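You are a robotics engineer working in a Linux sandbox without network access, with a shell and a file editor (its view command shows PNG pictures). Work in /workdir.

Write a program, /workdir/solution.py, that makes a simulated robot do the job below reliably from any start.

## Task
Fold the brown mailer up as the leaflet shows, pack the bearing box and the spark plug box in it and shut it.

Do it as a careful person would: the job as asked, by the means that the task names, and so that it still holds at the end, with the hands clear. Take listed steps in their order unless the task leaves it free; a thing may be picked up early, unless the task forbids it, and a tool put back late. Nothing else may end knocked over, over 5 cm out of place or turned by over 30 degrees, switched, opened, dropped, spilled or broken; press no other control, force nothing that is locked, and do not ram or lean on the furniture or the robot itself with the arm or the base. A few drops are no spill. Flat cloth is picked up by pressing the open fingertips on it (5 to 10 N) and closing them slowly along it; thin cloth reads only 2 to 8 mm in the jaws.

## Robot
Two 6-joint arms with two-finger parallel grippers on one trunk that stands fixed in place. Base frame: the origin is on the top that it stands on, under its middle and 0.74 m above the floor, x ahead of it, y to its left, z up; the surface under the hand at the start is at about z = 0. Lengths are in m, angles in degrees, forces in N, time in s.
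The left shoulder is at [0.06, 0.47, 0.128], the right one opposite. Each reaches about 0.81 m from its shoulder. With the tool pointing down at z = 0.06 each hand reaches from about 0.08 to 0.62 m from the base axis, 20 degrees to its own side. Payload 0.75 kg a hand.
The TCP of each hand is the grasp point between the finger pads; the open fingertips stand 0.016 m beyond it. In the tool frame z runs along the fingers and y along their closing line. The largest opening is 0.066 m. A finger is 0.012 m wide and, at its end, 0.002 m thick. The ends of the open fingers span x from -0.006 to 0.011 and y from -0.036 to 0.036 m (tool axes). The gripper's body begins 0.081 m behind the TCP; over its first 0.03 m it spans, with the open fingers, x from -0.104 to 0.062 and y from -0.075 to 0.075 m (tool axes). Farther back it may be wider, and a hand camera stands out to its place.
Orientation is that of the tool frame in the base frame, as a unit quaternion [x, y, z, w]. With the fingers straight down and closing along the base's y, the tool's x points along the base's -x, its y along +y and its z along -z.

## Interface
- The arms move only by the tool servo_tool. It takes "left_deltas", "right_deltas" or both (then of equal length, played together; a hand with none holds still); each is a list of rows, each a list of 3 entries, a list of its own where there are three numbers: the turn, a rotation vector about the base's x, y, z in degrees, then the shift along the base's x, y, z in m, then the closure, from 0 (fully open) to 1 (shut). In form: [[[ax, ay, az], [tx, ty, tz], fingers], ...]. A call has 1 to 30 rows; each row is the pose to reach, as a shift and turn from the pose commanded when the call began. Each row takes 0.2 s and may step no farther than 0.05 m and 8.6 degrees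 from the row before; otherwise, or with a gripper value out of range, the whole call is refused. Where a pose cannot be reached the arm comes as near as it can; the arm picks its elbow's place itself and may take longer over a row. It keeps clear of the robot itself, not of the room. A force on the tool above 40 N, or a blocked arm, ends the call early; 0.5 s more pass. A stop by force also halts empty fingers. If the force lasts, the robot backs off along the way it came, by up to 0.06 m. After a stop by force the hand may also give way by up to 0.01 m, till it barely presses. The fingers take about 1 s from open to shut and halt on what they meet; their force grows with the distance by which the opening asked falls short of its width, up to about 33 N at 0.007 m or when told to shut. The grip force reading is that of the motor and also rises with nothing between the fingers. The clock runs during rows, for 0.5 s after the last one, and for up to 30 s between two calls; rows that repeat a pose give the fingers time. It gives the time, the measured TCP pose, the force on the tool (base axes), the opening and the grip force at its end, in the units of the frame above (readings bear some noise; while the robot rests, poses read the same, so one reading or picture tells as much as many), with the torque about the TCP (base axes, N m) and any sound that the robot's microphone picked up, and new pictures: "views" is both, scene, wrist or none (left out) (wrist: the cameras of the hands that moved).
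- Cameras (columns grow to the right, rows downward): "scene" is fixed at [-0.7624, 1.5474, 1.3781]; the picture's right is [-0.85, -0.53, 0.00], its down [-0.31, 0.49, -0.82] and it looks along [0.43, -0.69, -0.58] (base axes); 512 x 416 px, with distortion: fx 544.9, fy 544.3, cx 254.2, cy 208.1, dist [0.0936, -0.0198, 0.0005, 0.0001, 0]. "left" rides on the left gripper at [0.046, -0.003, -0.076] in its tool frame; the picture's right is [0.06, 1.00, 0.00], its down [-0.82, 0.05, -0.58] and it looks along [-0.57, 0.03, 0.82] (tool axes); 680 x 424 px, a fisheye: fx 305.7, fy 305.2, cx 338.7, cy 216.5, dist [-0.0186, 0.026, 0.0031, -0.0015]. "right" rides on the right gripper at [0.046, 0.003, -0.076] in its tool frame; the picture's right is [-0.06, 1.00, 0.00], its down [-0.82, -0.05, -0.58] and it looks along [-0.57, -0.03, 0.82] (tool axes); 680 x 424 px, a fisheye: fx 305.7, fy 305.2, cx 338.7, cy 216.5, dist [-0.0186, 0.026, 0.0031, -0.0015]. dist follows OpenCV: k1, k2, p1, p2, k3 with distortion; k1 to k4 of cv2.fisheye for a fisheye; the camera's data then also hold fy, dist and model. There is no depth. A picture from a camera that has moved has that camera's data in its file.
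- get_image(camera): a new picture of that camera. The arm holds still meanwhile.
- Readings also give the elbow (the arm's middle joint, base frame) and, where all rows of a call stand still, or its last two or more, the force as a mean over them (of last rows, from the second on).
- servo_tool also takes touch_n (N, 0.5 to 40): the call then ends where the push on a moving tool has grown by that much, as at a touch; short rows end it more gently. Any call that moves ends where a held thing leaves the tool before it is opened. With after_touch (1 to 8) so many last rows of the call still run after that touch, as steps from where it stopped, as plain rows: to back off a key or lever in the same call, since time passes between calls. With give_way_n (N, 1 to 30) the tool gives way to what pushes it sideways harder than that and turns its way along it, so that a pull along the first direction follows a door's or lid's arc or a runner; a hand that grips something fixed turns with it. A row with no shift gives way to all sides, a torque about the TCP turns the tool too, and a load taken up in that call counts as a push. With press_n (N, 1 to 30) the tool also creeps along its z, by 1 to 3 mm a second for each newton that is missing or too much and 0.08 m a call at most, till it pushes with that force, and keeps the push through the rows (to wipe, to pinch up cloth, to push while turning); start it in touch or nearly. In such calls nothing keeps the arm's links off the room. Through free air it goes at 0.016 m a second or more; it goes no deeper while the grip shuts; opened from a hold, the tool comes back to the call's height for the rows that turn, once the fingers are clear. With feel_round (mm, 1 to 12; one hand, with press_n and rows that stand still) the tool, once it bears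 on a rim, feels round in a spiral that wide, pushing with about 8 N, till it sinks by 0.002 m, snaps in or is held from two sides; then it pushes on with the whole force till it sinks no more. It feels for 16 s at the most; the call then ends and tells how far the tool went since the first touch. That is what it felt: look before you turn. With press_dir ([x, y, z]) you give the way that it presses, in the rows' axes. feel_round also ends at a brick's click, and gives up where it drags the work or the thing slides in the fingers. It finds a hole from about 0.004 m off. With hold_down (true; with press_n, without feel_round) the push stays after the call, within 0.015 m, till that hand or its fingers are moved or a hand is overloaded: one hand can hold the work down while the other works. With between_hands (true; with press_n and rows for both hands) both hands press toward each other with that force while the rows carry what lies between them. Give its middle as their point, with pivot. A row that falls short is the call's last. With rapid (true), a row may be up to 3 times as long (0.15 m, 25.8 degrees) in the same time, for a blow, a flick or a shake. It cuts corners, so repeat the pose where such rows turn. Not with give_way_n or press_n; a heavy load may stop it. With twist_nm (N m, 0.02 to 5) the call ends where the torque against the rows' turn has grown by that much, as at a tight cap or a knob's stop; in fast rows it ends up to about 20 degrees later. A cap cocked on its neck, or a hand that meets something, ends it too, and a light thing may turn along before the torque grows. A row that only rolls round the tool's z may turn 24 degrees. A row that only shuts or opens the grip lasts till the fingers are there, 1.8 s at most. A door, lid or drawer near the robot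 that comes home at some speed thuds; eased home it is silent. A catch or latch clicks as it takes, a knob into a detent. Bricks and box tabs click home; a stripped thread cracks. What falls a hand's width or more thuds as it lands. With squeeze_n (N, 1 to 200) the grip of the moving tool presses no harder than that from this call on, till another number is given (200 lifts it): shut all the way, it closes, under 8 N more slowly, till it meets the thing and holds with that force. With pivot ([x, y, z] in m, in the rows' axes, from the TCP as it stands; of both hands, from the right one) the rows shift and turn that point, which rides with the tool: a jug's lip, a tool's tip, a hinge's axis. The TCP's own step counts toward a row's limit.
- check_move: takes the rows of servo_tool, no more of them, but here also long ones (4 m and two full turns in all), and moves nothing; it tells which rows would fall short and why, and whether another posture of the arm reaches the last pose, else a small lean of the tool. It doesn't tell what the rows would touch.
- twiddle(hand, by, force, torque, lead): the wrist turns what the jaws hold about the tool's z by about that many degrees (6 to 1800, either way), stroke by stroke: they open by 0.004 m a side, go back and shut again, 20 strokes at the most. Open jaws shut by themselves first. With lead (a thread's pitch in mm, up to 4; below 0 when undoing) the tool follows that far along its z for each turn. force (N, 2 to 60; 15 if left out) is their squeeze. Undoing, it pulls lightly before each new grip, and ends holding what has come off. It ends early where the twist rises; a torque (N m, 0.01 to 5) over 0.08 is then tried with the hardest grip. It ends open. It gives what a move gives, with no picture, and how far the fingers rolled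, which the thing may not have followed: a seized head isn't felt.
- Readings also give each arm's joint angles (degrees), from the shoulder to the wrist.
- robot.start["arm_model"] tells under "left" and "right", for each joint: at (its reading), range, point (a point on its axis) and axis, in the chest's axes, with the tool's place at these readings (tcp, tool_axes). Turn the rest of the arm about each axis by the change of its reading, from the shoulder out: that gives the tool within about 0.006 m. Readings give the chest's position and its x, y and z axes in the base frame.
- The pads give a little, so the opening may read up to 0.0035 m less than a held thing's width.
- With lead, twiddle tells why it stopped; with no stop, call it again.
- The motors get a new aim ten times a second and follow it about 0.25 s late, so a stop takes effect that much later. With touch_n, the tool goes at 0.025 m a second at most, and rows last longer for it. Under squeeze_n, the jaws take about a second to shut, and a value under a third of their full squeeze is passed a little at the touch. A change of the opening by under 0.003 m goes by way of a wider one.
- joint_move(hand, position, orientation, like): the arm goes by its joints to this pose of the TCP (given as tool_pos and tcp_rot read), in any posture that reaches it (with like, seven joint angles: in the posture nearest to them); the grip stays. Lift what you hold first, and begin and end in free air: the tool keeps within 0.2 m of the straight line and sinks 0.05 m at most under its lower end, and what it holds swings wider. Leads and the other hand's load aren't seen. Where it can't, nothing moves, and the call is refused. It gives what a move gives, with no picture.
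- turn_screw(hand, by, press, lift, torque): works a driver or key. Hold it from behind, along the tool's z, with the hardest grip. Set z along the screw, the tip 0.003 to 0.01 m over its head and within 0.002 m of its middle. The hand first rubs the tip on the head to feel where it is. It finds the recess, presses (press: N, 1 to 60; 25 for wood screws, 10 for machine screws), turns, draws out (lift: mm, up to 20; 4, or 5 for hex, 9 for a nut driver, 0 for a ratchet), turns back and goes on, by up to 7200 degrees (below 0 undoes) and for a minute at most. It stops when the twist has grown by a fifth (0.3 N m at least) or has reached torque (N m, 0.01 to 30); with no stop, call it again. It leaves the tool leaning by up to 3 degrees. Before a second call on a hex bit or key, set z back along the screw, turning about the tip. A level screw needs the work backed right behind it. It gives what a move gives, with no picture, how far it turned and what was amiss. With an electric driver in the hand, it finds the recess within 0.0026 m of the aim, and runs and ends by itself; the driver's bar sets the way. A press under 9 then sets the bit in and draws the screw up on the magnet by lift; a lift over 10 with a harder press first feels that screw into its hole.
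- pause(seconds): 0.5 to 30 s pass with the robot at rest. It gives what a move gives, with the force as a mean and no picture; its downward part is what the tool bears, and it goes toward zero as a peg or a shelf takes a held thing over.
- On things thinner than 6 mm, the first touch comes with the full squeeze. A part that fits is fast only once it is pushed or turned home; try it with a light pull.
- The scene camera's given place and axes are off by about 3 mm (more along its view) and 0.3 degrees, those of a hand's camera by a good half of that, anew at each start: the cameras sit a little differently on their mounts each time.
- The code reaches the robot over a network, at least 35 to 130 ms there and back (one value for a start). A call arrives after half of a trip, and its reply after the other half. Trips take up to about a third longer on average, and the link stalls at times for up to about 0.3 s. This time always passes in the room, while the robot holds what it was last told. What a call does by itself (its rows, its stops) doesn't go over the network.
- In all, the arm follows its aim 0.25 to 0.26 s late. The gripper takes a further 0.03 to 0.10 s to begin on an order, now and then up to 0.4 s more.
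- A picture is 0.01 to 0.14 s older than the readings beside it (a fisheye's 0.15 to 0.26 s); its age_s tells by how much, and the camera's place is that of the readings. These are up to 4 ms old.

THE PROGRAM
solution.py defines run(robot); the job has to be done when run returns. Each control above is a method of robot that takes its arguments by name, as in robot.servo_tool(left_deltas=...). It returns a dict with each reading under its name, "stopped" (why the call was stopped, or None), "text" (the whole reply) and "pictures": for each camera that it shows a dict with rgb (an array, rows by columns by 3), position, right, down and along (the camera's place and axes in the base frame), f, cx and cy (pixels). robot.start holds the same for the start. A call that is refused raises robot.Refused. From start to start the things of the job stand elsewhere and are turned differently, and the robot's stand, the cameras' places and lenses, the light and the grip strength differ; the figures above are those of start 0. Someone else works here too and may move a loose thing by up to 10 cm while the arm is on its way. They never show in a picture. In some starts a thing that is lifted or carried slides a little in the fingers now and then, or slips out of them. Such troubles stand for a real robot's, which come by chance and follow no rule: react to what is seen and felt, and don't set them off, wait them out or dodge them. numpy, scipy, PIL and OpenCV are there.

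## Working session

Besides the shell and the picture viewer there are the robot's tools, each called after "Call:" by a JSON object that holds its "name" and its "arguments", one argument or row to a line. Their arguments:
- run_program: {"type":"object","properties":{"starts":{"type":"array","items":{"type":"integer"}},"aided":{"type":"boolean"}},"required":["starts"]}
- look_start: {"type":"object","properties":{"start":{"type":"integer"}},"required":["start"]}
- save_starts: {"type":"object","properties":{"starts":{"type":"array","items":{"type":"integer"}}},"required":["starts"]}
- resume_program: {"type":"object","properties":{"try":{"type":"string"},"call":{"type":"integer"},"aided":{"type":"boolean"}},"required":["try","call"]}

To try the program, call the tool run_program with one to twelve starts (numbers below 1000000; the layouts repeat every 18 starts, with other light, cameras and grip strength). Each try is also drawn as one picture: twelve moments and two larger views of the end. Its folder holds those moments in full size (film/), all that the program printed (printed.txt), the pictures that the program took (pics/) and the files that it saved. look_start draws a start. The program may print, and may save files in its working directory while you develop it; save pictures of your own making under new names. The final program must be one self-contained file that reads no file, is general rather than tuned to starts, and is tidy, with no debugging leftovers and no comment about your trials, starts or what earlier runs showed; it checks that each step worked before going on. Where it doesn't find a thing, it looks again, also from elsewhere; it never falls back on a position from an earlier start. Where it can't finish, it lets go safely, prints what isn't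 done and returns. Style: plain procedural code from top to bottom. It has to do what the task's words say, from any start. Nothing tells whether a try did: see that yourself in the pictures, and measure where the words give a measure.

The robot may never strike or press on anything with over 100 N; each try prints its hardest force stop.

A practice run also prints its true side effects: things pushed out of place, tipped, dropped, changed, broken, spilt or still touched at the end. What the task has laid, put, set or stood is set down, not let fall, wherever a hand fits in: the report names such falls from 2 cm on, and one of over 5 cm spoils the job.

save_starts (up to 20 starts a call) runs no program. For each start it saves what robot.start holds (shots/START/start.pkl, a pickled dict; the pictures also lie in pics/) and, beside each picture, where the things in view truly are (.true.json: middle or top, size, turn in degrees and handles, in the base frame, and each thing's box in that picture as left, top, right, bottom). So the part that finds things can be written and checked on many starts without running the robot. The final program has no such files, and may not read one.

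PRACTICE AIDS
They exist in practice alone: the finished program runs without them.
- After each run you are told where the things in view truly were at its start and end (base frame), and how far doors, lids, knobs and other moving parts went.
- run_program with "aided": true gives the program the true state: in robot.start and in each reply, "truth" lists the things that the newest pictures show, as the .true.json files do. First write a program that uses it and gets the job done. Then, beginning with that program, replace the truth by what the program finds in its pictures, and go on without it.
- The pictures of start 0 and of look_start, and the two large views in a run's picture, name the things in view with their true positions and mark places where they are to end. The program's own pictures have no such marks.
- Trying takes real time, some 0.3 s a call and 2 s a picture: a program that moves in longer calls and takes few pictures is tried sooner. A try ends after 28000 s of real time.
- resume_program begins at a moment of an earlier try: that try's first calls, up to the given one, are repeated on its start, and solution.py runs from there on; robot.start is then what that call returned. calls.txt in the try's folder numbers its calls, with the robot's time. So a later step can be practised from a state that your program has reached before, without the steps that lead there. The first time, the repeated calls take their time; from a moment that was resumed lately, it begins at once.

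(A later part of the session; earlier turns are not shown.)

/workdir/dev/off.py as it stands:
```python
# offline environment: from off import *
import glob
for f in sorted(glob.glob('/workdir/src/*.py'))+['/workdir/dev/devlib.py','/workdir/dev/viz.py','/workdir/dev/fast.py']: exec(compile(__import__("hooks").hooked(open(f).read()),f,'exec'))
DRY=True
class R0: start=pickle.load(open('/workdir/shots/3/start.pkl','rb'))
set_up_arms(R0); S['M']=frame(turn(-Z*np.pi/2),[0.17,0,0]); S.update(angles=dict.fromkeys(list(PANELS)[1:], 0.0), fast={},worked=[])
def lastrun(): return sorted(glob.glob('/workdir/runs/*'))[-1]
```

```bash
cd /workdir; sed -n 260,620p src/50_job.py
```

```text
def erect_front_wall(hand):
    """Folding the ears presses a wall outward: stand it up again."""
    hold_base(other(hand))
    poses = [push_stop("front wall", (75 * SIDE[hand], -100), {"front wall": angle}, pointing(hand, 12, -32, -80), 0)[0]
             for angle in np.linspace(min(S["angles"]["front wall"], 75) - 20, 93, 4)]
    travel(hand, backed(poses[0], 70), 0.0)
    move(hand, poses[0], step=0.012)
    move(hand, *poses[1:-1], pushing(poses[-1], Y * 3), step=0.005, rest=15)
    move(hand, *poses[::-1], step=0.008)
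    travel(hand, backed(poses[0], 70))
    let_go(other(hand))
    look({"front wall": 86})


def erect_back_wall(hand, v=137, slant=68):
    """Take the lid by its foot to stand the wall up, and lean it back so that its wings are out of the sides' way."""
    hold_base(other(hand))

    def at(wall, lid):
        return flap_grasp(hand, "lid", (71 * SIDE[hand], v), {"back wall": wall, "lid": lid}, slant)

    seen = S["angles"]["back wall"], S["angles"]["lid"]
    begin, *between, end = [at(*angles) for angles in np.linspace(seen, (93, -15), 2 + int(abs(93 - seen[0]) / 22))]
    travel(hand, backed(begin, 105), 0.04)
    move(hand, begin, step=0.012)
    settle(hand)
    move(hand, begin, opening=0.001, rest=4)
    move(hand, *[pushing(pose, -Y * 4) for pose in (*between, end)], step=0.003, rest=12)
    move(hand, at(89, -9), step=0.004, opening=0.008)
    move(hand, at(89, -9), opening=0.04, rest=3)
    move(hand, backed(at(89, -9), 105), step=0.015)
    let_go(other(hand))
    look({"back wall": 87, "lid": -6})


# ---------------------------------------------------------------- side walls

def locked(hand):
    return hand + " outer wall" in S["fast"]


def hold_for_side(holder):
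    if locked(holder):
        hold_wall(holder)
    else:
        hold_base(holder)


def release_for_side(holder):
    if locked(holder):
        release_wall(holder)
    else:
        let_go(holder)


def raise_side(hand):
    """The other hand takes the front wall and tilts the mailer back, so that a finger gets under the side."""
    s, flap, holder = SIDE[hand], hand + " inner wall", other(hand)
    edge, R = (227 * s, -30), facing(s * X, 38, -Y, 5)
    if lies_flat(flap, edge) and not locked(holder):
        place(0.25, 0)
    tilt = S["M"] @ hinge(X, Y * 0.0565, np.radians(-16)) @ inverse(S["M"])

    def on_front_wall(angle):
        return flap_grasp(holder, "front wall", (-22 * s, -92), {"front wall": angle}, 165)

    def at(outer, depth, force):
        return hook_stop(flap, edge, s * X, side_angles(hand, outer, 0.13 * outer, 0.13 * outer), R, force, depth)

    begin, upright = on_front_wall(S["angles"]["front wall"]), on_front_wall(90)
    travel(holder, backed(begin, 80), 0.04)
    move(holder, begin, step=0.012)
    settle(holder)
    move(holder, begin, opening=0.0, rest=4)
    under = lay_finger(hand, flap, edge, s * X, R)
    if lies_flat(flap, edge):
        move(holder, upright, tilt @ upright, step=0.005)
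    move(hand, under, step=0.005)
    move(holder, upright, pushing(upright, -Z * 10), step=0.004)
    for stop in (at(20, 22, 2), at(35, 24, 3), at(55, 26, 3), at(72, 30, 3), at(88, 34, 3)):
        move(hand, stop, step=0.006)
    wait(4)
    move(hand, at(72, 30, 1), at(55, 24, 0), at(38, 20, 0), step=0.008)
    move(hand, backed(S[hand]["goal"], 50), raised(backed(S[hand]["goal"], 80), 30), step=0.015)
    release_wall(holder)
    look({**side_angles(hand, 49, 2, 2), "front wall": 84})


def roll_side(hand):
    """With the inner of the open fingers, stand the side up and roll it over the ears."""
    s, flap = SIDE[hand], hand + " inner wall"

    def at(u, z, lean, pitch, force):
        return pushing(finger_at((s * u, -15, z), facing(s * X, lean, Y, pitch), -s * X, 0.04), -s * X * force)

    def on(top, inner, depth, force):
        return finger_stop(flap, (s * (163.2 + depth), -15), side_angles(hand, 90, top, inner),
                           facing(s * X, 15, Y, 12), -s * X, 0.04, force, 1)

    travel(hand, at(200, 120, 0, 0, 0)[0], 0.04)
    move(hand, at(200, 80, 0, 0, 0), at(150, 82, 5, 5, 2), at(105, 85, 12, 10, 3), step=0.008)
    for stop in (on(10, 30, 17, 6), on(20, 35, 17, 12), on(40, 35, 17, 13), on(65, 35, 17, 13), on(92, 35, 17, 13)):
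        move(hand, stop, step=0.003)
    wait(3)
    move(hand, on(88, 42, 30, 7), on(88, 50, 38, 6), step=0.003)


def curled(hand):
    return S["angles"][hand + " wall top"] + S["angles"][hand + " inner wall"] > 60


def catch_side(hand):
    """With the outer finger, stand up a side that has been rolled before and has sprung back."""
    s, flap = SIDE[hand], hand + " outer wall"

    def at(angle, force, off=1):
        lean, u = (np.interp(angle, (50, 90), ends) for ends in ((26, 15), (151, 144)))
        return finger_stop(flap, (s * u, -15), {flap: angle}, facing(s * X, lean, Y, 12), s * X, 0.04, force, off)

    begin = at(S["angles"][flap], 0, 12)
    travel(hand, backed(begin[0], 70), 0.04)
    move(hand, begin, step=0.01)
    move(hand, *[at(angle, 3) for angle in np.linspace(S["angles"][flap], 90, 4)], step=0.004)


def pinch_side(hand):
    """Shut the fingers low on the doubled wall, which draws its inner half upright."""
    def at(z, lean, opening):
        return (*wall_stop(hand, -15, z, 8, 3, lean, opening, 96), opening)

    move(hand, at(21, 8, 0.034), at(14, 0, 0.034), step=0.003)
    for lean, opening in ((-3, 0.026), (-4, 0.02), (-4, 0.015), (-2, 0.011)):
        move(hand, at(14, lean, opening), step=0.003, rest=2)
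    move(hand, wall_stop(hand, -15, 14, 8), opening=0.022, rest=3)


def press_tabs_home(hand):
    """Pinch the doubled wall and push it down till both tabs have clicked into their slots."""
    high, low = wall_stop(hand, -15, 30, 8)[0], wall_stop(hand, -15, 26, 8)[0]
    for opening in (0.008, 0.007, 0.006, 0.007, 0.008):
        move(hand, high, step=0.005)
        move(hand, high, opening=opening, rest=4)
        move(hand, pushing(high, -Z * 10), pushing(low, -Z * 18), step=0.001, rest=3)
        move(hand, where(hand), step=0.004)
        move(hand, S[hand]["goal"], opening=0.022, rest=4)
        if S["clicks"] >= 2:
            break
    move(hand, high, opening=0.045, rest=3)
    move(hand, raised(high, 90), step=0.012)


def lock_side(hand):
    s, holder = SIDE[hand], other(hand)
    bend(hand + " outer wall", 25, raise_side, hand)
    for _ in range(2):                         # leaning walls would put the ears' corners in the way
        if S["angles"]["front wall"] < 83:
            erect_front_wall(holder)
        if S["angles"]["back wall"] < 83 or S["angles"]["lid"] > 6:
            erect_back_wall(holder)
    hold_for_side(holder)
    S["clicks"] = 0
    if curled(hand):
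        catch_side(hand)
    else:
        roll_side(hand)
    move(hand, (*wall_stop(hand, -15, 25, 12, 0, 15, 0.033, 96), 0.033), step=0.003, rest=2)
    if not locked(holder):
        let_go(holder, 60)
        step_away(holder, [-s, -0.25, 0.1], 110)
        hold_flat_side(holder)
    pinch_side(hand)
    press_tabs_home(hand)
    release_for_side(holder)
    look(side_angles(hand, 90, 82, 97))
    if S["angles"][hand + " outer wall"] > 70:   # else it has sprung back
        S["fast"].update(side_angles(hand, 90, 82, 98), **{f"{hand} {end} ear": 90 for end in ("front", "back")})
        S["angles"].update(S["fast"])


# ---------------------------------------------------------------- the two boxes

def box_grasp(T, pitch=12):
    """The grasp of a box that lies at T, with the camera toward the box's x."""
    return tip_at(Z * 4, facing(Y, 0, X, pitch), base=T)


def from_foot(T):
    """The hand on this side of the bench, and the way from its arm's foot to T."""
    hand = HANDS[int(T[1, 3] < 0)]
    return hand, (T[:3, 3] - S[hand]["points"][0]) * (1, 1, 0)


def close_on(name, hand, pose, opening):
    move(hand, backed(pose, 28), step=0.015, opening=opening)
    settle(hand)
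    move(hand, pose, step=0.005, touch_n=25)
    if miss(hand)[2] > 0.008:
        raise Failed(f"the fingers came down on the {name}")
    move(hand, pose, opening=BOXES[name][1] - 0.008, rest=5)


def holds(name, hand):
    return abs(S[hand]["opening"] - BOXES[name][1] + 0.001) < 0.004


def draw_out(name, T):
    """Beside its arm's foot a hand only fits leaning far back and nearly facing it. Draw a box away from there."""
    hand, away = from_foot(T)
    askew = np.arctan2(away @ T[:3, 1], -away @ T[:3, 0])
    pose = box_grasp(T @ frame(turn(Z * (np.clip(askew, -0.7, 0.7) - askew))), 36)
    shift = frame(p=unit(away) * 0.195 - away)
    travel(hand, backed(pose, 80))
    close_on(name, hand, pose, OPEN_WIDTH)
    move(hand, shift @ pose, step=0.006)
    move(hand, shift @ pose, opening=OPEN_WIDTH, rest=4)
    move(hand, backed(shift @ pose, 70), step=0.012)
    S[name] = shift @ T


def pick_up(name):
    """Grasp a box where it is seen from close by, and give the hand that has it."""
    length, width, _ = BOXES[name]
    for _ in range(8):
        seen, (hand, away) = S[name], from_foot(S[name])
        camera = S["M"][:3, 1] if in_mailer(seen) else -away
        turns = np.radians(np.arange(0, 360, 90 if length == width else 180))
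        T = max((seen @ frame(turn(Z * angle)) for angle in turns), key=lambda T: T[:3, 0] @ camera)
        travel(hand, above(hand, box_grasp(T), 100), OPEN_WIDTH, rest=1)
        look_at_box(name, hand)
        if np.linalg.norm(S[name][:3, 3] - seen[:3, 3]) > 0.0025 or abs(S[name][:3, 0] @ seen[:3, 1]) > 0.05:
            continue
        if np.linalg.norm(away) < 0.173:
            draw_out(name, T)
            continue
        close_on(name, hand, box_grasp(T), min(width + 0.02, OPEN_WIDTH))
        if holds(name, hand):
            return hand
        break
    raise Failed(f"the {name} is not between the fingers")


def set_down(name, hand, pose):
    move(hand, backed(pose, 10), step=0.01, carrying=True)
    move(hand, pose, (pose, -Z * 3), step=0.003, carrying=True)
    move(hand, pose, opening=BOXES[name][1] + 0.01, rest=4)


def carry(name, goal_for, height):
    """Pick a box up, carry it at this height (mm) and set it down where goal_for puts it for the hand that has it."""
    hand = pick_up(name)
    begin, goal = S[hand]["goal"], goal_for(hand)
    end = box_grasp(goal)
    try:
        move(hand, backed(begin, 16), above(hand, begin, height), step=0.012, carrying=True)
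        if in_mailer(goal) and not in_mailer(begin):
            beside = S["M"] @ frame(turn(Z * np.pi / 2), (0.19 * SIDE[hand], -0.03, height / 1000))
            travel(hand, box_grasp(beside), carrying=True)
        travel(hand, backed(end, height), carrying=True)
        set_down(name, hand, end)
    except Failed:
        if holds(name, hand):                  # take it back, lest it fall when the hand lets go
            pose = S[hand]["goal"]
            move(hand, raised(pose, height - 1000 * (pose[2, 3] - begin[2, 3])), step=0.012, carrying=True)
            travel(hand, above(hand, begin, height), carrying=True)
            set_down(name, hand, begin)
        raise
    move(hand, backed(end, 100), step=0.012)
    S[name] = goal
    move(hand, S[hand]["goal"], opening=OPEN_WIDTH, rest=3)
    look_at_box(name, hand, just_put=True)


def out_of_the_way(name):
    x, y, _ = box_corners(name, S[name]).T
    return (np.abs(y) > np.interp(x, (0, 0.08), (0.24, 0.295))).all()


def put_aside(name):
    def free_spot(hand):
        neighbour = next(S[box][:3, 3] for box in BOXES if box != name)
        spots = [own_side(hand, (0.25, y, 0)) for y in (0.345, 0.45)]
        return frame(turn(Z * np.pi), max(spots, key=lambda spot: min(np.linalg.norm(spot - neighbour), 0.1)))

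    carry(name, free_spot, 16)


def packed(name):
    u, v, _ = 1000 * apply(inverse(S["M"]), box_corners(name, S[name])).T
    return np.abs(u).max() < 76 and v.min() > -47 and v.max() < 60


def pack(name):
    def slot(hand):
        there = [apply(inverse(S["M"]), S[box][:3, 3])[0] for box in BOXES if box != name and packed(box)]
        u = (-np.sign(there[0]) if there else SIDE[hand]) * (0.048 - BOXES[name][1] / 2)
        return S["M"] @ frame(turn(Z * np.pi / 2), (u, 0.004, CARD / 1000))

    carry(name, slot, 90)
    look()


# ---------------------------------------------------------------- the lid

def turn_flap(hand, at, begin, farthest, end, seconds):
    """Turn a flap between loosely shut fingers, which spares the creases behind it. at gives the grasp for an angle."""
    travel(hand, backed(at(begin), 70), 0.04)
    move(hand, at(begin), step=0.012)
    settle(hand)
    move(hand, at(begin), opening=0.004, rest=4)
    move(hand, *map(at, np.linspace(begin, farthest, 8)), step=0.01)
    wait(seconds)
    move(hand, *map(at, np.linspace(farthest, end, 4)[1:]), step=0.01, opening=0.012)
    move(hand, at(end), opening=0.03, rest=2)
    move(hand, backed(at(end), 65), step=0.015)


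def bend_wing(hand):
    wing, angles = hand + " lid wing", S["angles"]

    def at(angle):
        lid = np.interp(angle - angles[wing], (0, 30), (angles["lid"], 84 - angles["back wall"]))
        return flap_grasp(hand, wing, (112 * SIDE[hand], 183), {"lid": lid, wing: angle}, 30)

    hold_wall(other(hand))
    turn_flap(hand, at, angles[wing], 115, 65, 3)
    release_wall(other(hand))
    look({wing: 63, "lid": 10}, spot=(0, 30, 90))


def flatten_wing(hand):
    """Push a half-bent wing on and pinch it against the lid, so that it stays square."""
    s, wing, R = SIDE[hand], hand + " lid wing", pointing(hand, 55, 5, 0)
    hold_wall(other(hand))

    def at(angle, force=3, off=3):
        return finger_stop(wing, (120 * s, 175), {wing: angle}, R, -Y, 0.064, force, off)

    def pinch(angle, spare=4):
        along, gap = 36 * np.cos(np.radians(angle)), 36 * np.sin(np.radians(angle))
        return finger_stop("lid", ((82.1 + along) * s, 172), {}, R, Y, (gap + spare) / 1000, 0, 1)

    begin = S["angles"][wing]
    travel(hand, backed(at(begin, 0, 18)[0], 70), 0.064)
    move(hand, at(begin, 0, 18), step=0.012)
    move(hand, *[at(angle) for angle in np.linspace(begin, 125, 5)], step=0.006)
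    move(hand, *map(pinch, (120, 135, 150, 161)), step=0.003, rest=4)
    wait(5)
    move(hand, pinch(161, 52), step=0.005, rest=3)
    move(hand, backed(S[hand]["goal"], 90), step=0.012)
    release_wall(other(hand))
    look({wing: 95, "lid": 12}, spot=(0, 30, 90))


def hold_rim():
    hold_down("right", (91, -8, 66), pointing("right", 45, 0, 0), opening=0.06)


def bend_tuck():
    angles = S["angles"]

    def at(angle):
```

```bash
cd /workdir; cat src/10_motion.py; cat runs/105_start96/log.txt | head -80; cat dev/k.py
```

```text
import re
from functools import partial
from itertools import permutations

import numpy as np
import cv2
from scipy.optimize import minimize
from scipy.spatial.transform import Rotation

HANDS = ("left", "right")
JOINTS = [0, 1, 3, 4, 5, 6]                    # the third listed joint is rigid
FRICTION = np.radians([0.1, 0.7, 0.52, 0.2, 0.26, 0.2])      # half width of each joint's dead band
SOFTNESS = np.radians([0.37, 0.33, 0.23, 0.65, 0.65, 0.65])    # how far each joint gives for 1 N m
SAG = 0.35                                     # the share of its weight that an arm leaves to its joints' springs
OPEN_WIDTH = 0.066
TIP = 0.016                                    # fingertips beyond the TCP
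X, Y, Z = np.eye(3)

S = {}                                         # what is known of the robot and the mailer


class Failed(Exception):
    """A step of the job went wrong."""


class GivenUp(Exception):
    """A step went wrong so often that it is not tried again."""


# ---------------------------------------------------------------- geometry

def unit(v):
    v = np.asarray(v, float)
    return v / np.linalg.norm(v)


def turn(vector):
    return cv2.Rodrigues(np.asarray(vector, float))[0]


def turn_vector(R):
    return Rotation.from_matrix(R).as_rotvec()


def frame(R=np.eye(3), p=(0, 0, 0)):
    T = np.eye(4)
    T[:3, :3], T[:3, 3] = R, p
    return T


def inverse(T):
    return frame(T[:3, :3].T, -T[:3, :3].T @ T[:3, 3])


def apply(T, points):
    return np.asarray(points, float) @ T[:3, :3].T + T[:3, 3]


def hinge(axis, point, angle):
    R = turn(np.asarray(axis) * angle)
    return frame(R, point - R @ point)


def blend(A, B, t):
    """The pose part of the way from A to B, with the fingertips on a straight line."""
    R = turn(turn_vector(B[:3, :3] @ A[:3, :3].T) * t) @ A[:3, :3]
    tip = (1 - t) * apply(A, Z * TIP) + t * apply(B, Z * TIP)
    return frame(R, tip - R @ Z * TIP)


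# ---------------------------------------------------------------- the arms

def forward(arm, q):
    """The tool's pose at joint angles q, and the joints' points and axes."""
    T, points, axes = np.eye(4), [], []
    for axis, point, angle in zip(arm["axes"], arm["points"], q - arm["at"]):
        points.append(apply(T, point))
        axes.append(T[:3, :3] @ axis)
        T = T @ hinge(axis, point, angle)
    return T @ arm["tool"], np.array(points), np.array(axes)


def jacobian(T, points, axes):
    return np.vstack([np.cross(axes, T[:3, 3] - points).T, axes.T])


def weight_torques(T, points, axes):
    torques = np.zeros(6)
    for mass, place, count in ((0.8, 0.33 * points[1] + 0.67 * points[2], 2),
                               (0.75, 0.45 * points[2] + 0.55 * points[4], 3), (0.8, apply(T, -0.11 * Z), 6)):
        torques[:count] += (np.cross(axes, place - points) @ Z)[:count] * -9.81 * mass
    return torques


def solve_joints(arm, goal, q, calm=0.0):
    """Joint angles near q for the pose goal, and by how much (m) they miss it.
    With calm, the tool leans a little off rather than spin the forearm where the wrist is straight."""
    weight, begin = np.array([1, 1, 1, 0.1, 0.1, 0.1]), q
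    stay = np.diag([0, 0, 0, calm, 0, 0]) ** 2
    tip = frame(p=Z * TIP)
    for _ in range(40):
        T, points, axes = forward(arm, q)
        T = T @ tip
        error = np.r_[(goal @ tip)[:3, 3] - T[:3, 3], turn_vector(goal[:3, :3] @ T[:3, :3].T)] * weight
        J = jacobian(T, points, axes) * weight[:, None]
        step = np.linalg.solve(J.T @ J + stay + 1e-6 * np.eye(6), J.T @ error + stay @ (begin - q))
        if np.abs(step).max() < 2e-5:
            break
        q = np.clip(q + step * min(1, 0.3 / np.abs(step).max()), *arm["limits"])
    return q, max(np.linalg.norm(error[:3]), np.linalg.norm(error[3:]) / 4)


def read_pose(reply, hand):
    return frame(Rotation.from_quat(reply[hand + "_tcp_rot"]).as_matrix(), reply[hand + "_tool_pos"])


def camera_pose(picture):
    axes = np.column_stack([picture["right"], picture["down"], picture["along"]])
    return frame(Rotation.from_matrix(axes).as_matrix(), picture["position"])


def note_reading(reply):
    """Keep each arm's joint angles, and in free air the aim that they lag behind, which the force tells."""
    S["clicks"] = S.get("clicks", 0) + str(reply.get("heard")).count("click")
    S["reply"] = reply
    for hand in HANDS:
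        arm = S[hand]
        q = np.radians(reply[hand + "_joint angles"])[JOINTS]
        arm["q"] = q = (q + solve_joints(arm, read_pose(reply, hand), q)[0]) / 2
        T, points, axes = forward(arm, q)
        torques = np.cross(axes, points[4] - points) @ reply[hand + "_contact_force"]
        torques[3:] = axes[3:] @ reply[hand + "_wrist_torque"]
        if not arm["touching"] and (np.abs(SOFTNESS * torques)[1:3] < 1.6 * FRICTION[1:3]).all():
            arm["readings"] += 1
            seen = q - SOFTNESS * (torques + SAG * weight_torques(T, points, axes))
            arm["aim"] = arm["aim"] + (seen - arm["aim"]) / min(arm["readings"], 7)
        arm["opening"] = reply[hand + "_opening"]


def set_up_arms(robot):
    S["robot"] = robot
    chest = np.array(robot.start["chest position"])
    for hand in HANDS:
        model = robot.start["arm_model"][hand]
        tool = Rotation.from_matrix(np.array(model["tool_axes"]).T).as_matrix()
        limits = np.radians(model["range"])[JOINTS]
        limits[1, 0] = np.radians(-30)          # farther back the elbow may meet a wall
        picture = robot.start["pictures"][hand]
        S[hand] = dict(mount=inverse(read_pose(robot.start, hand)) @ camera_pose(picture),
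                       at=np.radians(model["at"])[JOINTS], points=np.array(model["point"])[JOINTS] + chest,
                       axes=np.array([unit(model["axis"][j]) for j in JOINTS]),
                       tool=frame(tool, model["tcp"] + chest), limits=(limits[:, 0] + 0.02, limits[:, 1] - 0.02),
                       offset=np.zeros(6), asked=OPEN_WIDTH, touching=False, readings=0, aim=np.radians(model["at"])[JOINTS])
    note_reading(robot.start)
    for hand in HANDS:
        start_afresh(hand)


def where(hand):
    """The tool's true pose: the read joint angles with their calibrated offsets."""
    arm = S[hand]
    return forward(arm, arm["q"] + arm["offset"])[0]


def start_afresh(hand):
    S[hand].update(goal=where(hand), force=np.zeros(3), wanted=S[hand]["q"], sprung=np.zeros(6))


def plan_rows(hand, path):
    """Joint aims that bring the fingertips along a path, each with the number of the point that it serves.
    The aims lead by the joints' dead bands and by as much as the joints give under the force."""
    arm = S[hand]
    q, sprung, lead, aims = arm["wanted"], arm["sprung"], np.zeros(6), []
    for pose, force, _ in path:
        before = q + sprung
        true_q, short = solve_joints(arm, pose, q + arm["offset"], calm=0.015)
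        if short > 0.004:
            raise Failed(f"the {hand} hand cannot reach {pose[:3, 3].round(3)}")
        T, points, axes = forward(arm, true_q)
        sag = SOFTNESS * SAG * weight_torques(T, points, axes)
        q, sprung = true_q - arm["offset"], SOFTNESS * (np.cross(axes, apply(pose, Z * TIP) - points) @ force)
        pace = np.clip((q + sprung - before) / 0.0012, -1, 1)
        lead += np.abs(pace) * (np.sign(pace) * FRICTION - lead)
        aims.append(q + sprung - sag + lead)
    rows = [(arm["aim"], 0)]
    for number, aim in enumerate(aims + [aims[-1], aims[-1] - lead]):
        step = inverse(forward(arm, rows[-1][0])[0]) @ forward(arm, aim)[0]
        count = int(max(np.linalg.norm(step[:3, 3]) / 0.046, np.linalg.norm(turn_vector(step[:3, :3])) / 0.142)) + 1
        rows += [(between, min(number, len(path) - 1)) for between in np.linspace(rows[-1][0], aim, count + 1)[1:]]
    return rows[1:], dict(goal=pose, force=force, wanted=q, sprung=sprung)


def deltas_for(hand, path, rows):
    """The rows of one call, as servo_tool takes them. The fingers are only told of changes that they follow directly."""
    arm, deltas = S[hand], []
    begin = forward(arm, arm["aim"])[0]
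    for arm["aim"], number in rows:
        if abs(path[number][2] - arm["asked"]) > 0.0032 or number == len(path) - 1:
            arm["asked"] = path[number][2]
        T = forward(arm, arm["aim"])[0]
        deltas.append([np.degrees(turn_vector(T[:3, :3] @ begin[:3, :3].T)).tolist(), (T[:3, 3] - begin[:3, 3]).tolist(),
                       float(np.clip(1 - arm["asked"] / OPEN_WIDTH, 0, 1))])
    return deltas


def take_up_again(moved, stopped):
    """Start from where the moved hands are. A stop makes the other arm slack too: if it held the work, it presses again."""
    slack = HANDS if stopped else moved
    holds = {hand: (S[hand]["goal"], S[hand]["force"]) for hand in slack if hand not in moved and S[hand]["force"].any()}
    for hand in slack:
        S[hand].update(aim=S[hand]["q"], readings=0)
        start_afresh(hand)
    for hand, hold in holds.items():
        move(hand, hold)


def play(paths, carrying=False, rest=0, **options):
    """Play the path of each hand in paths, one row for each of its points.
    Card that slides out from between the fingers stops a call; unless a thing is carried, the path goes on."""
    plans = {hand: plan_rows(hand, path) for hand, path in paths.items()}
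    count = max(len(rows) for rows, _ in plans.values()) + rest
    padded = {hand: rows + rows[-1:] * (count - len(rows)) for hand, (rows, _) in plans.items()}
    for part in np.array_split(np.arange(count), int(np.ceil(count / 30))):
        deltas = {hand + "_deltas": deltas_for(hand, paths[hand], [padded[hand][k] for k in part]) for hand in paths}
        for hand, path in paths.items():
            S[hand]["touching"] = carrying or path[padded[hand][part[-1]][1]][1].any()
        try:
            reply = S["robot"].servo_tool(**deltas, **{"views": "none", **options})
        except S["robot"].Refused as refusal:
            take_up_again(paths, False)
            raise Failed(str(refusal))
        note_reading(reply)
        trouble = reply["stopped"] or next((f"{key}: {reply[key]}" for key in reply if "out of reach" in key), None)
        if trouble:
            take_up_again(paths, reply["stopped"])
            if "left the tool" not in trouble or carrying:
                raise Failed(trouble)
            row = min(part[0] + int([*re.findall(r"row (\d+)", trouble), len(part)][0]), count - 1)
            remains = {hand: fill(hand, path[padded[hand][row][1]:], 0.025) for hand, path in paths.items()}
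            return play(remains, rest=rest, **options)
    for hand, (_, end) in plans.items():
        S[hand].update(end)


def fill(hand, stops, step, opening=None):
    """A path through stops, spaced by about step (m) or a matching turn.
    A stop is a pose, with the force that the fingertips exert there and the opening if these are given."""
    last, path = (S[hand]["goal"], S[hand]["force"], S[hand]["asked"] if opening is None else opening), []
    for stop in stops:
        stop = stop if isinstance(stop, tuple) else (stop, np.zeros(3))
        stop = (*stop, last[2])[:3]
        shift = np.linalg.norm(apply(stop[0], Z * TIP) - apply(last[0], Z * TIP))
        angle = np.degrees(np.linalg.norm(turn_vector(stop[0][:3, :3] @ last[0][:3, :3].T)))
        count = int(max(shift / step, angle / min(7.5, 2 + 300 * step), np.linalg.norm(stop[1] - last[1]) / 3) + 0.999) or 1
        path += [(blend(last[0], stop[0], t), last[1] * (1 - t) + stop[1] * t, last[2] * (1 - t) + stop[2] * t)
                 for t in np.arange(1, count + 1) / count]
        last = stop
    return path


def move(hand, *stops, step=0.025, opening=None, **options):
    play({hand: fill(hand, stops, step, opening)}, **options)


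def posture(hand, pose):
    """The true joint angles for a pose with the elbow and the wrist bent the usual way."""
    arm = S[hand]
    bearing = (pose[:3, 3] - arm["points"][0])[:2]
    home = (arm["tool"][:3, 3] - arm["points"][0])[:2]
    swing = (np.arctan2(*bearing[::-1]) - np.arctan2(*home[::-1])) * arm["axes"][0][2] + arm["at"][0]
    found = [solve_joints(arm, pose, np.array([swing, 0.3, 1.9, 0, 0.8, roll])) for roll in (0, -2.1, 2.1)]
    return min(found, key=lambda option: option[1] + 0.002 * (option[0][4] < 0) + 1e-4 * abs(option[0][3]))


def route(hand, pose, opening=None):
    """A path to a pose through free air, on which every joint turns evenly."""
    arm = S[hand]
    begin, (end, short) = arm["wanted"] + arm["offset"], posture(hand, pose)
    if short > 0.002:
        raise Failed(f"the {hand} hand cannot reach {pose[:3, 3].round(3)}")
    ways = np.linspace(begin, end, int(np.abs((end - begin) / (0.07, 0.07, 0.07, 0.09, 0.09, 0.11)).max()) + 2)
    return fill(hand, [forward(arm, q)[0] for q in ways[1:]], 0.04, opening)


def travel(hand, pose, opening=None, **options):
    play({hand: route(hand, pose, opening)}, **options)


def wait(seconds):
    note_reading(S["robot"].pause(seconds=seconds))


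def miss(hand):
    """Where the fingertips are, from where they should be."""
    return apply(where(hand), Z * TIP) - apply(S[hand]["goal"], Z * TIP)


def settle(hand, **options):
    for _ in range(2):
        if np.linalg.norm(miss(hand)) < 0.0015:
            break
        S[hand]["wanted"] = S[hand]["q"]
        move(hand, S[hand]["goal"], **options)


def tool_pose(point, along, camera_side, grasp=(0, 0, TIP)):
    """The tool pointing along, its camera toward camera_side, and its point grasp at point."""
    z = unit(along)
    x = unit(camera_side - z * np.dot(camera_side, z))
    R = np.column_stack([x, np.cross(z, x), z])
    return frame(R, point - R @ grasp)
> fold the back wall raise_back_wall ck 184
  slide_blank n=193 t=500 (221,4,-90) e(-0,5,-0.2) [2% 358/371] fw=70? bw=30? lid=84? tf=-9 lfe=-9 rfe=-10
      .erect_b l202 [85 -8 -1 -1 70 30] tip -73 95 69 F -3 -2 0 op 2/33 M 0 -5 2 t0
      .erect_b l205 [-14 -8 -1 -1 70 94] tip -71 61 105 F 0 3 1 op 2/33 M 0 -5 2 t0
      .erect_b l207 [12 -8 -2 -1 70 79] tip -71 66 103 F -1 -1 -3 op 8/2 M 0 -5 2 t0
      .erect_b l209 [21 -8 -1 -1 70 67] tip -72 66 103 F -1 -1 -3 op 40/0 M 0 -5 2 t0
  erect_back_wall n=215 t=548 (221,4,-90) e(-0,5,-0.1) [2% 325/333] bw=45? lid=23?
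> fold the back wall raise_back_wall ck 215
  slide_blank n=224 t=570 (212,69,-90) e(-0,4,-0.5) [2% 325/330] lid=18
      .push_ba l232 [19 -8 1 -1 70 42] tip -99 167 104 F 2 5 0 op 0/24 M 0 -5 2 t0
    234  stopped in row 20 (left hand): the force on the tool passed its limit at 46 N (the readings are from after the
!! fold the back wall: stopped in row 20 (left hand): the force on the tool passed its limit at 46 N (the readings are from after the stop); the commanded pose is now the measured one
  carry_out n=244 t=620 (146,52,-61) e(2,4,0.4) [2% 277/321] fw=85? bw=70 lid=4 rfe=-14 rbe=-8?
> fold the back wall raise_back_wall ck 244
  slide_blank n=254 t=648 (200,66,-85) e(-0,4,0.0) [2% 301/351] bw=62 lid=-3
  slide_blank n=263 t=669 (210,68,-89) e(-1,4,-0.1) [2% 318/336] rlw=-3?
      .push_ba l270 [-3 -7 1 -1 85 62] tip -98 152 117 F 2 2 -2 op 0/23 M 1 -4 2 t0
    272  stopped in row 19 (left hand): the force on the tool passed its limit at 45 N (the readings are from after the
!! fold the back wall: stopped in row 19 (left hand): the force on the tool passed its limit at 45 N (the readings are from after the stop); the commanded pose is now the measured one
  carry_out n=282 t=717 (149,48,-65) e(1,5,-0.2) [2% 284/328] bw=76
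> fold the right back ear fold_ear ck 282
  slide_blank n=291 t=740 (245,-13,-64) e(2,4,-0.4) [2% 317/345] bw=71? lid=-7
  slide_blank n=300 t=764 (252,-7,-87) e(-0,5,-0.1) [2% 305/334] 
  fold_ear n=317 t=821 (252,-6,-87) e(0,5,-0.1) [2% 287/308] bw=63? rbe=83
> fold the right front ear fold_ear ck 317
  fold_ear n=334 t=878 (252,-6,-87) e(0,5,-0.1) [2% 297/318] fw=77? rfe=87
> fold the left back ear fold_ear ck 334
  fold_ear n=350 t=934 (252,-6,-87) e(1,5,-0.1) [2% 304/329] lbe=84
> fold the left front ear fold_ear ck 350
  fold_ear n=364 t=977 (252,-7,-87) e(1,5,-0.1) [2% 328/354] lfe=86 row=0/3
> lock the right side lock_side ck 364
> fold the right outer wall raise_side ck 364
  raise_side n=387 t=1031 (254,-8,-87) e(0,5,-0.5) [2% 277/283] fw=86? row=48 rwt=8/1
  erect_back_wall n=403 t=1075 (254,-9,-87) e(0,6,0.4) [2% 290/298] bw=75? lid=-10? rwt=8/1
  erect_back_wall n=420 t=1118 (254,-9,-87) e(0,5,0.4) [2% 297/304] rwt=8/1
    446  stopped in row 5 (right hand): the held thing left the tool; the commanded pose is now the measured one
    448  stopped in row 4 (right hand): the held thing left the tool; the commanded pose is now the measured one
  lock_side n=484 t=1265 (252,-9,-87) e(0,4,0.2) [2% 282/290] row=52 rwt=58/34 riw=47/73
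> lock the right side lock_side ck 484
    489  stopped in row 11 (right hand): the force on the tool passed its limit at 40 N (the readings are from after th
!! lock the right side: stopped in row 11 (right hand): the force on the tool passed its limit at 40 N (the readings are from after the stop); the commanded pose is now the measured one
  carry_out n=498 t=1294 (258,-14,-86) e(1,5,-0.4) [2% 263/270] row=47 rwt=50/31 riw=57/71
> lock the right side lock_side ck 498
  erect_back_wall n=515 t=1338 (258,-15,-86) e(1,4,0.1) [2% 269/277] rwt=50/33 riw=59/73
  erect_back_wall n=530 t=1379 (259,-15,-85) e(0,5,-0.4) [2% 266/270] rwt=49/33 riw=60/73
    551  stopped in row 3 (right hand): the held thing left the tool; the commanded pose is now the measured one
  lock_side n=586 t=1511 (257,-16,-86) e(1,4,0.2) [2% 265/272] row=52
> lock the right side lock_side ck 586
    591  stopped in row 11 (right hand): the force on the tool passed its limit at 40 N (the readings are from after th
!! lock the right side: stopped in row 11 (right hand): the force on the tool passed its limit at 40 N (the readings are from after the stop); the commanded pose is now the measured one
  carry_out n=600 t=1541 (264,-23,-85) e(1,5,-0.3) [2% 273/277] 
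Traceback (most recent call last):
  File "solution.py", line 1953, in run
    try: globals().get('experiment',_run)(robot)
  File "solution.py", line 1934, in experiment
    carry_out(f"lock the {hand} side", lambda: locked(hand), lock_side, hand)
  File "solution.py", line 1947, in carry_out
    _carry_out(what,done,logged,*a)
  File "solution.py", line 1790, in carry_out
    raise GivenUp("could not " + what)
<run_path>.GivenUp: could not lock the right side

END 600 real 1209 cpu 31
# k.py run first last : calls with tips and forces
from off import *
run=sorted(glob.glob(f'/workdir/runs/{sys.argv[1]}*'))[-1]; A,arms=pickle.load(open(run+'/all.pkl','rb'))
np.set_printoptions(precision=0)
for n,k,names,goals,M,r in A:
    if int(sys.argv[2])<=n<=int(sys.argv[3]) and k!='get_image':
        who=[x for x in names if x.split(':')[0] not in('play','move','travel','wait','g')][:2]; o=[]
        for h in (sys.argv[4:] or HANDS):
            q=np.radians(r[h+'_joint angles'])[JOINTS]; T=forward(arms[h],q+arms[h]['offset'])[0]
            o.append(f"{h[0]} {1000*apply(inverse(M)@T,[0.00275,0,TIP])} F{M[:3,:3].T@r[h+'_contact_force']} op{r[h+'_opening']*1000:.0f}/{r[h+'_finger_force']:.0f}"+(f' q{np.degrees(q)}' if os.environ.get('Q') else ''))
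        print(n,f"t{r['time']:.0f}",*who,*o,(r['stopped'] or '')[:50],r.get('heard') or '')
```

```bash
cd /workdir/dev; Q=1 python3 k.py 105_start96 228 238; echo; Q=1 python3 k.py 105_start96 268 274; echo; ls ../runs/105_start96 ../runs/105_start96/film; ls ../runs/102_start98; grep -n "push_ba\|raise_ba\|stopped" ../runs/102_start98/log.txt | head -20
```

```text
228 t580 settle:303 hold_down:1037 l [-121.  -41.  176.] F[-1. -0. -0.] op66/0 q[ 68. -10. 108.   1.  84.  -2.] r [157.  -0.  14.] F[2. 1. 0.] op66/0 q[  57.    9.  136.   97.   24. -121.]  
229 t582 hold_down:1038 hold_flat_side:1046 l [-120.  -40.  177.] F[-1.  0.  1.] op66/0 q[ 68. -10. 108.   1.  84.  -2.] r [152.  -0.   6.] F[ 5. -2. 19.] op66/0 q[  57.   11.  135.   99.   23. -123.]  
230 t588 push_back_wall:1301 raise_back_wall:1320 l [-112.  190.  153.] F[-1. -5. -1.] op0/24 q[  27.   27.   69.   30.  102. -153.] r [151.   0.   7.] F[ 4. -3. 23.] op66/0 q[  57.   11.  135.  100.   23. -124.]  
231 t590 push_back_wall:1302 raise_back_wall:1320 l [-99. 166. 104.] F[ 2.  5. -0.] op0/24 q[  29.   27.   79.   30.   92. -155.] r [151.   0.   7.] F[ 4. -3. 23.] op66/0 q[  57.   11.  135.  100.   23. -124.]  
233 t596 push_back_wall:1303 raise_back_wall:1320 l [-53. 100.  43.] F[-16.  -8.   4.] op0/25 q[  40.   30.   85.   30.   85. -148.] r [151.   0.   7.] F[ 5. -2. 24.] op66/0 q[  57.   11.  135.  100.   23. -124.]  
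234 t600 push_back_wall:1303 raise_back_wall:1320 l [-5. 39. 55.] F[-1.  1.  3.] op0/0 q[  49.   26.   90.   34.   77. -143.] r [152.   0.   7.] F[ 3. -1.  2.] op66/0 q[  57.   10.  135.  100.   23. -124.] stopped in row 20 (left hand): the force on the to 
235 t602 take_up_again:214 l [-5. 39. 55.] F[-1.  1.  3.] op0/0 q[  49.   26.   90.   34.   78. -143.] r [152.   0.   6.] F[ 3. -2. 15.] op66/0 q[  57.   10.  135.  101.   23. -125.]  
236 t603 withdraw:1083 carry_out:1787 l [-5. 41. 63.] F[5. 9. 4.] op0/0 q[  49.   25.   89.   33.   78. -142.] r [152.  -0.   7.] F[ 5. -4. 18.] op66/0 q[  57.   10.  135.  100.   23. -124.]  
237 t605 withdraw:1084 carry_out:1787 l [-4. 45. 65.] F[1. 4. 2.] op25/0 q[  49.   25.   89.   34.   78. -143.] r [152.  -0.   6.] F[ 5. -4. 17.] op66/0 q[  57.   10.  135.  100.   23. -124.]  
238 t608 withdraw:1085 carry_out:1787 l [-29.  95. 150.] F[ 2.  0. -3.] op25/0 q[  42.   24.   74.   31.   96. -139.] r [152.  -0.   7.] F[ 5. -3. 20.] op66/0 q[  57.   10.  135.  101.   23. -125.]  

268 t686 push_back_wall:1301 raise_back_wall:1320 l [-113.  173.  164.] F[-0. -4. -2.] op0/23 q[  28.   23.   74.   30.  101. -152.] r [151.   1.   7.] F[ 3. -2. 20.] op66/0 q[  57.   11.  135.   99.   23. -124.]  
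269 t688 push_back_wall:1302 raise_back_wall:1320 l [-98. 152. 117.] F[ 2.  2. -2.] op0/23 q[  30.   23.   83.   30.   92. -154.] r [151.   1.   7.] F[ 2. -3. 21.] op66/0 q[  57.   11.  135.   99.   23. -124.]  
271 t692 push_back_wall:1303 raise_back_wall:1320 l [-66.  86.  55.] F[-16.  -7.   6.] op0/22 q[  40.   26.   91.   30.   84. -148.] r [151.   1.   7.] F[ 2. -2. 20.] op66/0 q[  57.   11.  135.   99.   23. -124.]  
272 t696 push_back_wall:1303 raise_back_wall:1320 l [-6. 42. 51.] F[-5. -1.  1.] op0/0 q[  49.   26.   91.   33.   77. -142.] r [151.  -0.   7.] F[ 3. -1.  2.] op66/0 q[  57.   10.  135.   99.   23. -123.] stopped in row 19 (left hand): the force on the to 
273 t699 take_up_again:214 l [-6. 42. 51.] F[-5. -1.  2.] op0/0 q[  49.   26.   91.   33.   77. -142.] r [152.   0.   6.] F[-1. -2. 14.] op66/0 q[  57.   11.  135.  101.   23. -125.]  
274 t700 withdraw:1083 carry_out:1787 l [-4. 45. 61.] F[-1.  3.  1.] op0/0 q[  49.   25.   90.   33.   78. -142.] r [151.   1.   7.] F[-1. -1. 16.] op66/0 q[  57.   11.  135.  100.   23. -125.]  

../runs/105_start96:
all.pkl
calls.txt
ck_184.pkl
ck_215.pkl
ck_244.pkl
ck_282.pkl
ck_317.pkl
ck_334.pkl
ck_350.pkl
ck_364.pkl
ck_484.pkl
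ck_498.pkl
ck_586.pkl
film
film.png
log.txt
pics
printed.txt
rec_0193_000.pkl
rec_0215_001.pkl
rec_0224_002.pkl
rec_0244_003.pkl
rec_0254_004.pkl
rec_0263_005.pkl
rec_0282_006.pkl
rec_0291_007.pkl
rec_0300_008.pkl
rec_0317_009.pkl
rec_0334_010.pkl
rec_0350_011.pkl
rec_0364_012.pkl
rec_0387_013.pkl
rec_0403_014.pkl
rec_0420_015.pkl
rec_0484_016.pkl
rec_0498_017.pkl
rec_0515_018.pkl
rec_0530_019.pkl
rec_0586_020.pkl
rec_0600_021.pkl
solution.py

../runs/105_start96/film:
00_479s.png
01_535s.png
02_595s.png
03_663s.png
04_741s.png
05_826s.png
06_921s.png
07_1021s.png
08_1141s.png
09_1271s.png
10_1418s.png
11_1541s.png
all.pkl
calls.txt
ck_128.pkl
ck_161.pkl
ck_18.pkl
ck_186.pkl
ck_31.pkl
ck_48.pkl
ck_95.pkl
film
film.png
log.txt
pics
printed.txt
rec_0018_000.pkl
rec_0018_001.pkl
rec_0020_002.pkl
rec_0031_003.pkl
rec_0034_004.pkl
rec_0036_005.pkl
rec_0048_006.pkl
rec_0058_007.pkl
rec_0067_008.pkl
rec_0077_009.pkl
rec_0086_010.pkl
rec_0095_011.pkl
rec_0104_012.pkl
rec_0128_013.pkl
rec_0137_014.pkl
rec_0161_015.pkl
rec_0170_016.pkl
rec_0186_017.pkl
solution.py
22:> fold the back wall raise_back_wall ck 161
24:  raise_back_wall n=186 t=492 (211,69,-90) e(-2,6,-0.1) [2% 371/383] bw=87? lbe=-10 rbe=-10?
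```

```bash
cd /workdir; cat dev/t76.py; sed -n 1,70p src/20_mailer.py
```

```text
import sys
sys.argv=['x']
exec(open('dry3.py').read().split('for st in')[0])
def dplay2(paths,**kw):
    for hand,path in paths.items():
        arm=S[hand]; q=arm['wanted']+arm['offset']; oh=other(hand)
        for k,(pose,f,op) in enumerate(path):
            q,bad=solve_joints(arm,pose,q,calm=0.015)
            if len(path)>40 and hand=='left' and k%2==0 and np.any(f):
                tip=1000*apply(inverse(S['M'])@pose,[0.00275,0,TIP])
                print(k,tip.round(),(S['M'][:3,:3].T@f).round(1),np.degrees(q).round())
        arm.update(goal=pose,force=f,wanted=q-arm['offset'],q=q-arm['offset'],asked=op,opening=op)
G['play']=dplay2
reset(43,18); S['M']=facing_away(0.21,0.07); push_back_wall()


# ---------------------------------------------------------------- the mailer's shape
# Mailer frame (mm): origin under the middle of the base, u (x) to its right, v (y) toward the lid.

CARD = 3.0
MIDDLE = np.array([0, 0.04, 0])                # of the flat blank, in m
SIDE = {"left": -1, "right": 1}


def mirrored(half):
    return half + [(-u, v) for u, v in half[::-1] if u]


def list_panels():
    """name: (parent, a point on the crease, the way out from the crease, outline when flat)."""
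    panels = {
        "base": (None, (0, 0), (1, 0), mirrored([(93.3, -56.5), (93.3, 56.5)])),
        "front wall": ("base", (0, -56.5), (0, -1),
                       mirrored([(0, -109.5), (7, -112.5), (10, -119.5), (90, -119.5), (90, -56.5)])),
        "back wall": ("base", (0, 56.5), (0, 1), mirrored([(90, 56.5), (90, 119.6)])),
        "lid": ("back wall", (0, 119.6), (0, 1), mirrored([(82.1, 119.6), (82.1, 229.2)])),
        "tuck flap": ("lid", (0, 229.2), (0, 1),
                      mirrored([(77.5, 229.2), (77.5, 266), (75, 276), (68, 283), (58, 285.8)]))}
    ear = [(90, 59.5), (142.5, 60), (142.5, 101), (115.5, 116), (90, 117.5)]
    wing = [(82.1, 121), (86, 121), (95, 124), (108, 133), (122, 149), (136.5, 171), (136.5, 203), (82.1, 222)]
    inner = [(163.2, 54), (224.5, 51), (224.5, 41), (227, 39), (227, 21), (224.5, 19)]
    for side, s in SIDE.items():
        for name, parent, crease, outline in (
                ("front ear", "front wall", 90, [(u, -v) for u, v in ear]),
                ("back ear", "back wall", 90, ear),
                ("lid wing", "lid", 82.1, wing),
                ("outer wall", "base", 93.3, [(93.3, -58), (156.3, -58), (156.3, 58), (93.3, 58)]),
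                ("wall top", side + " outer wall", 156.3, [(156.3, -55), (163.2, -54), (163.2, 54), (156.3, 55)]),
                ("inner wall", side + " wall top", 163.2, [(u, -v) for u, v in inner] + inner[::-1])):
            panels[side + " " + name] = (parent, (s * crease, 0), (s, 0), [(s * u, v) for u, v in outline][::s])
    return panels


PANELS = list_panels()


def panel_frames(angles):
    """For each panel, the move (mm) from its place in the flat blank to its place at these angles (degrees)."""
    frames = {}
    for name, (parent, point, out, _) in PANELS.items():
        axis = np.array([out[1], -out[0], 0.0])
        bend = hinge(axis, np.array([*point, CARD / 2]), np.radians(angles.get(name, 0)))
        frames[name] = frames[parent] @ bend if parent else np.eye(4)
    return frames
```

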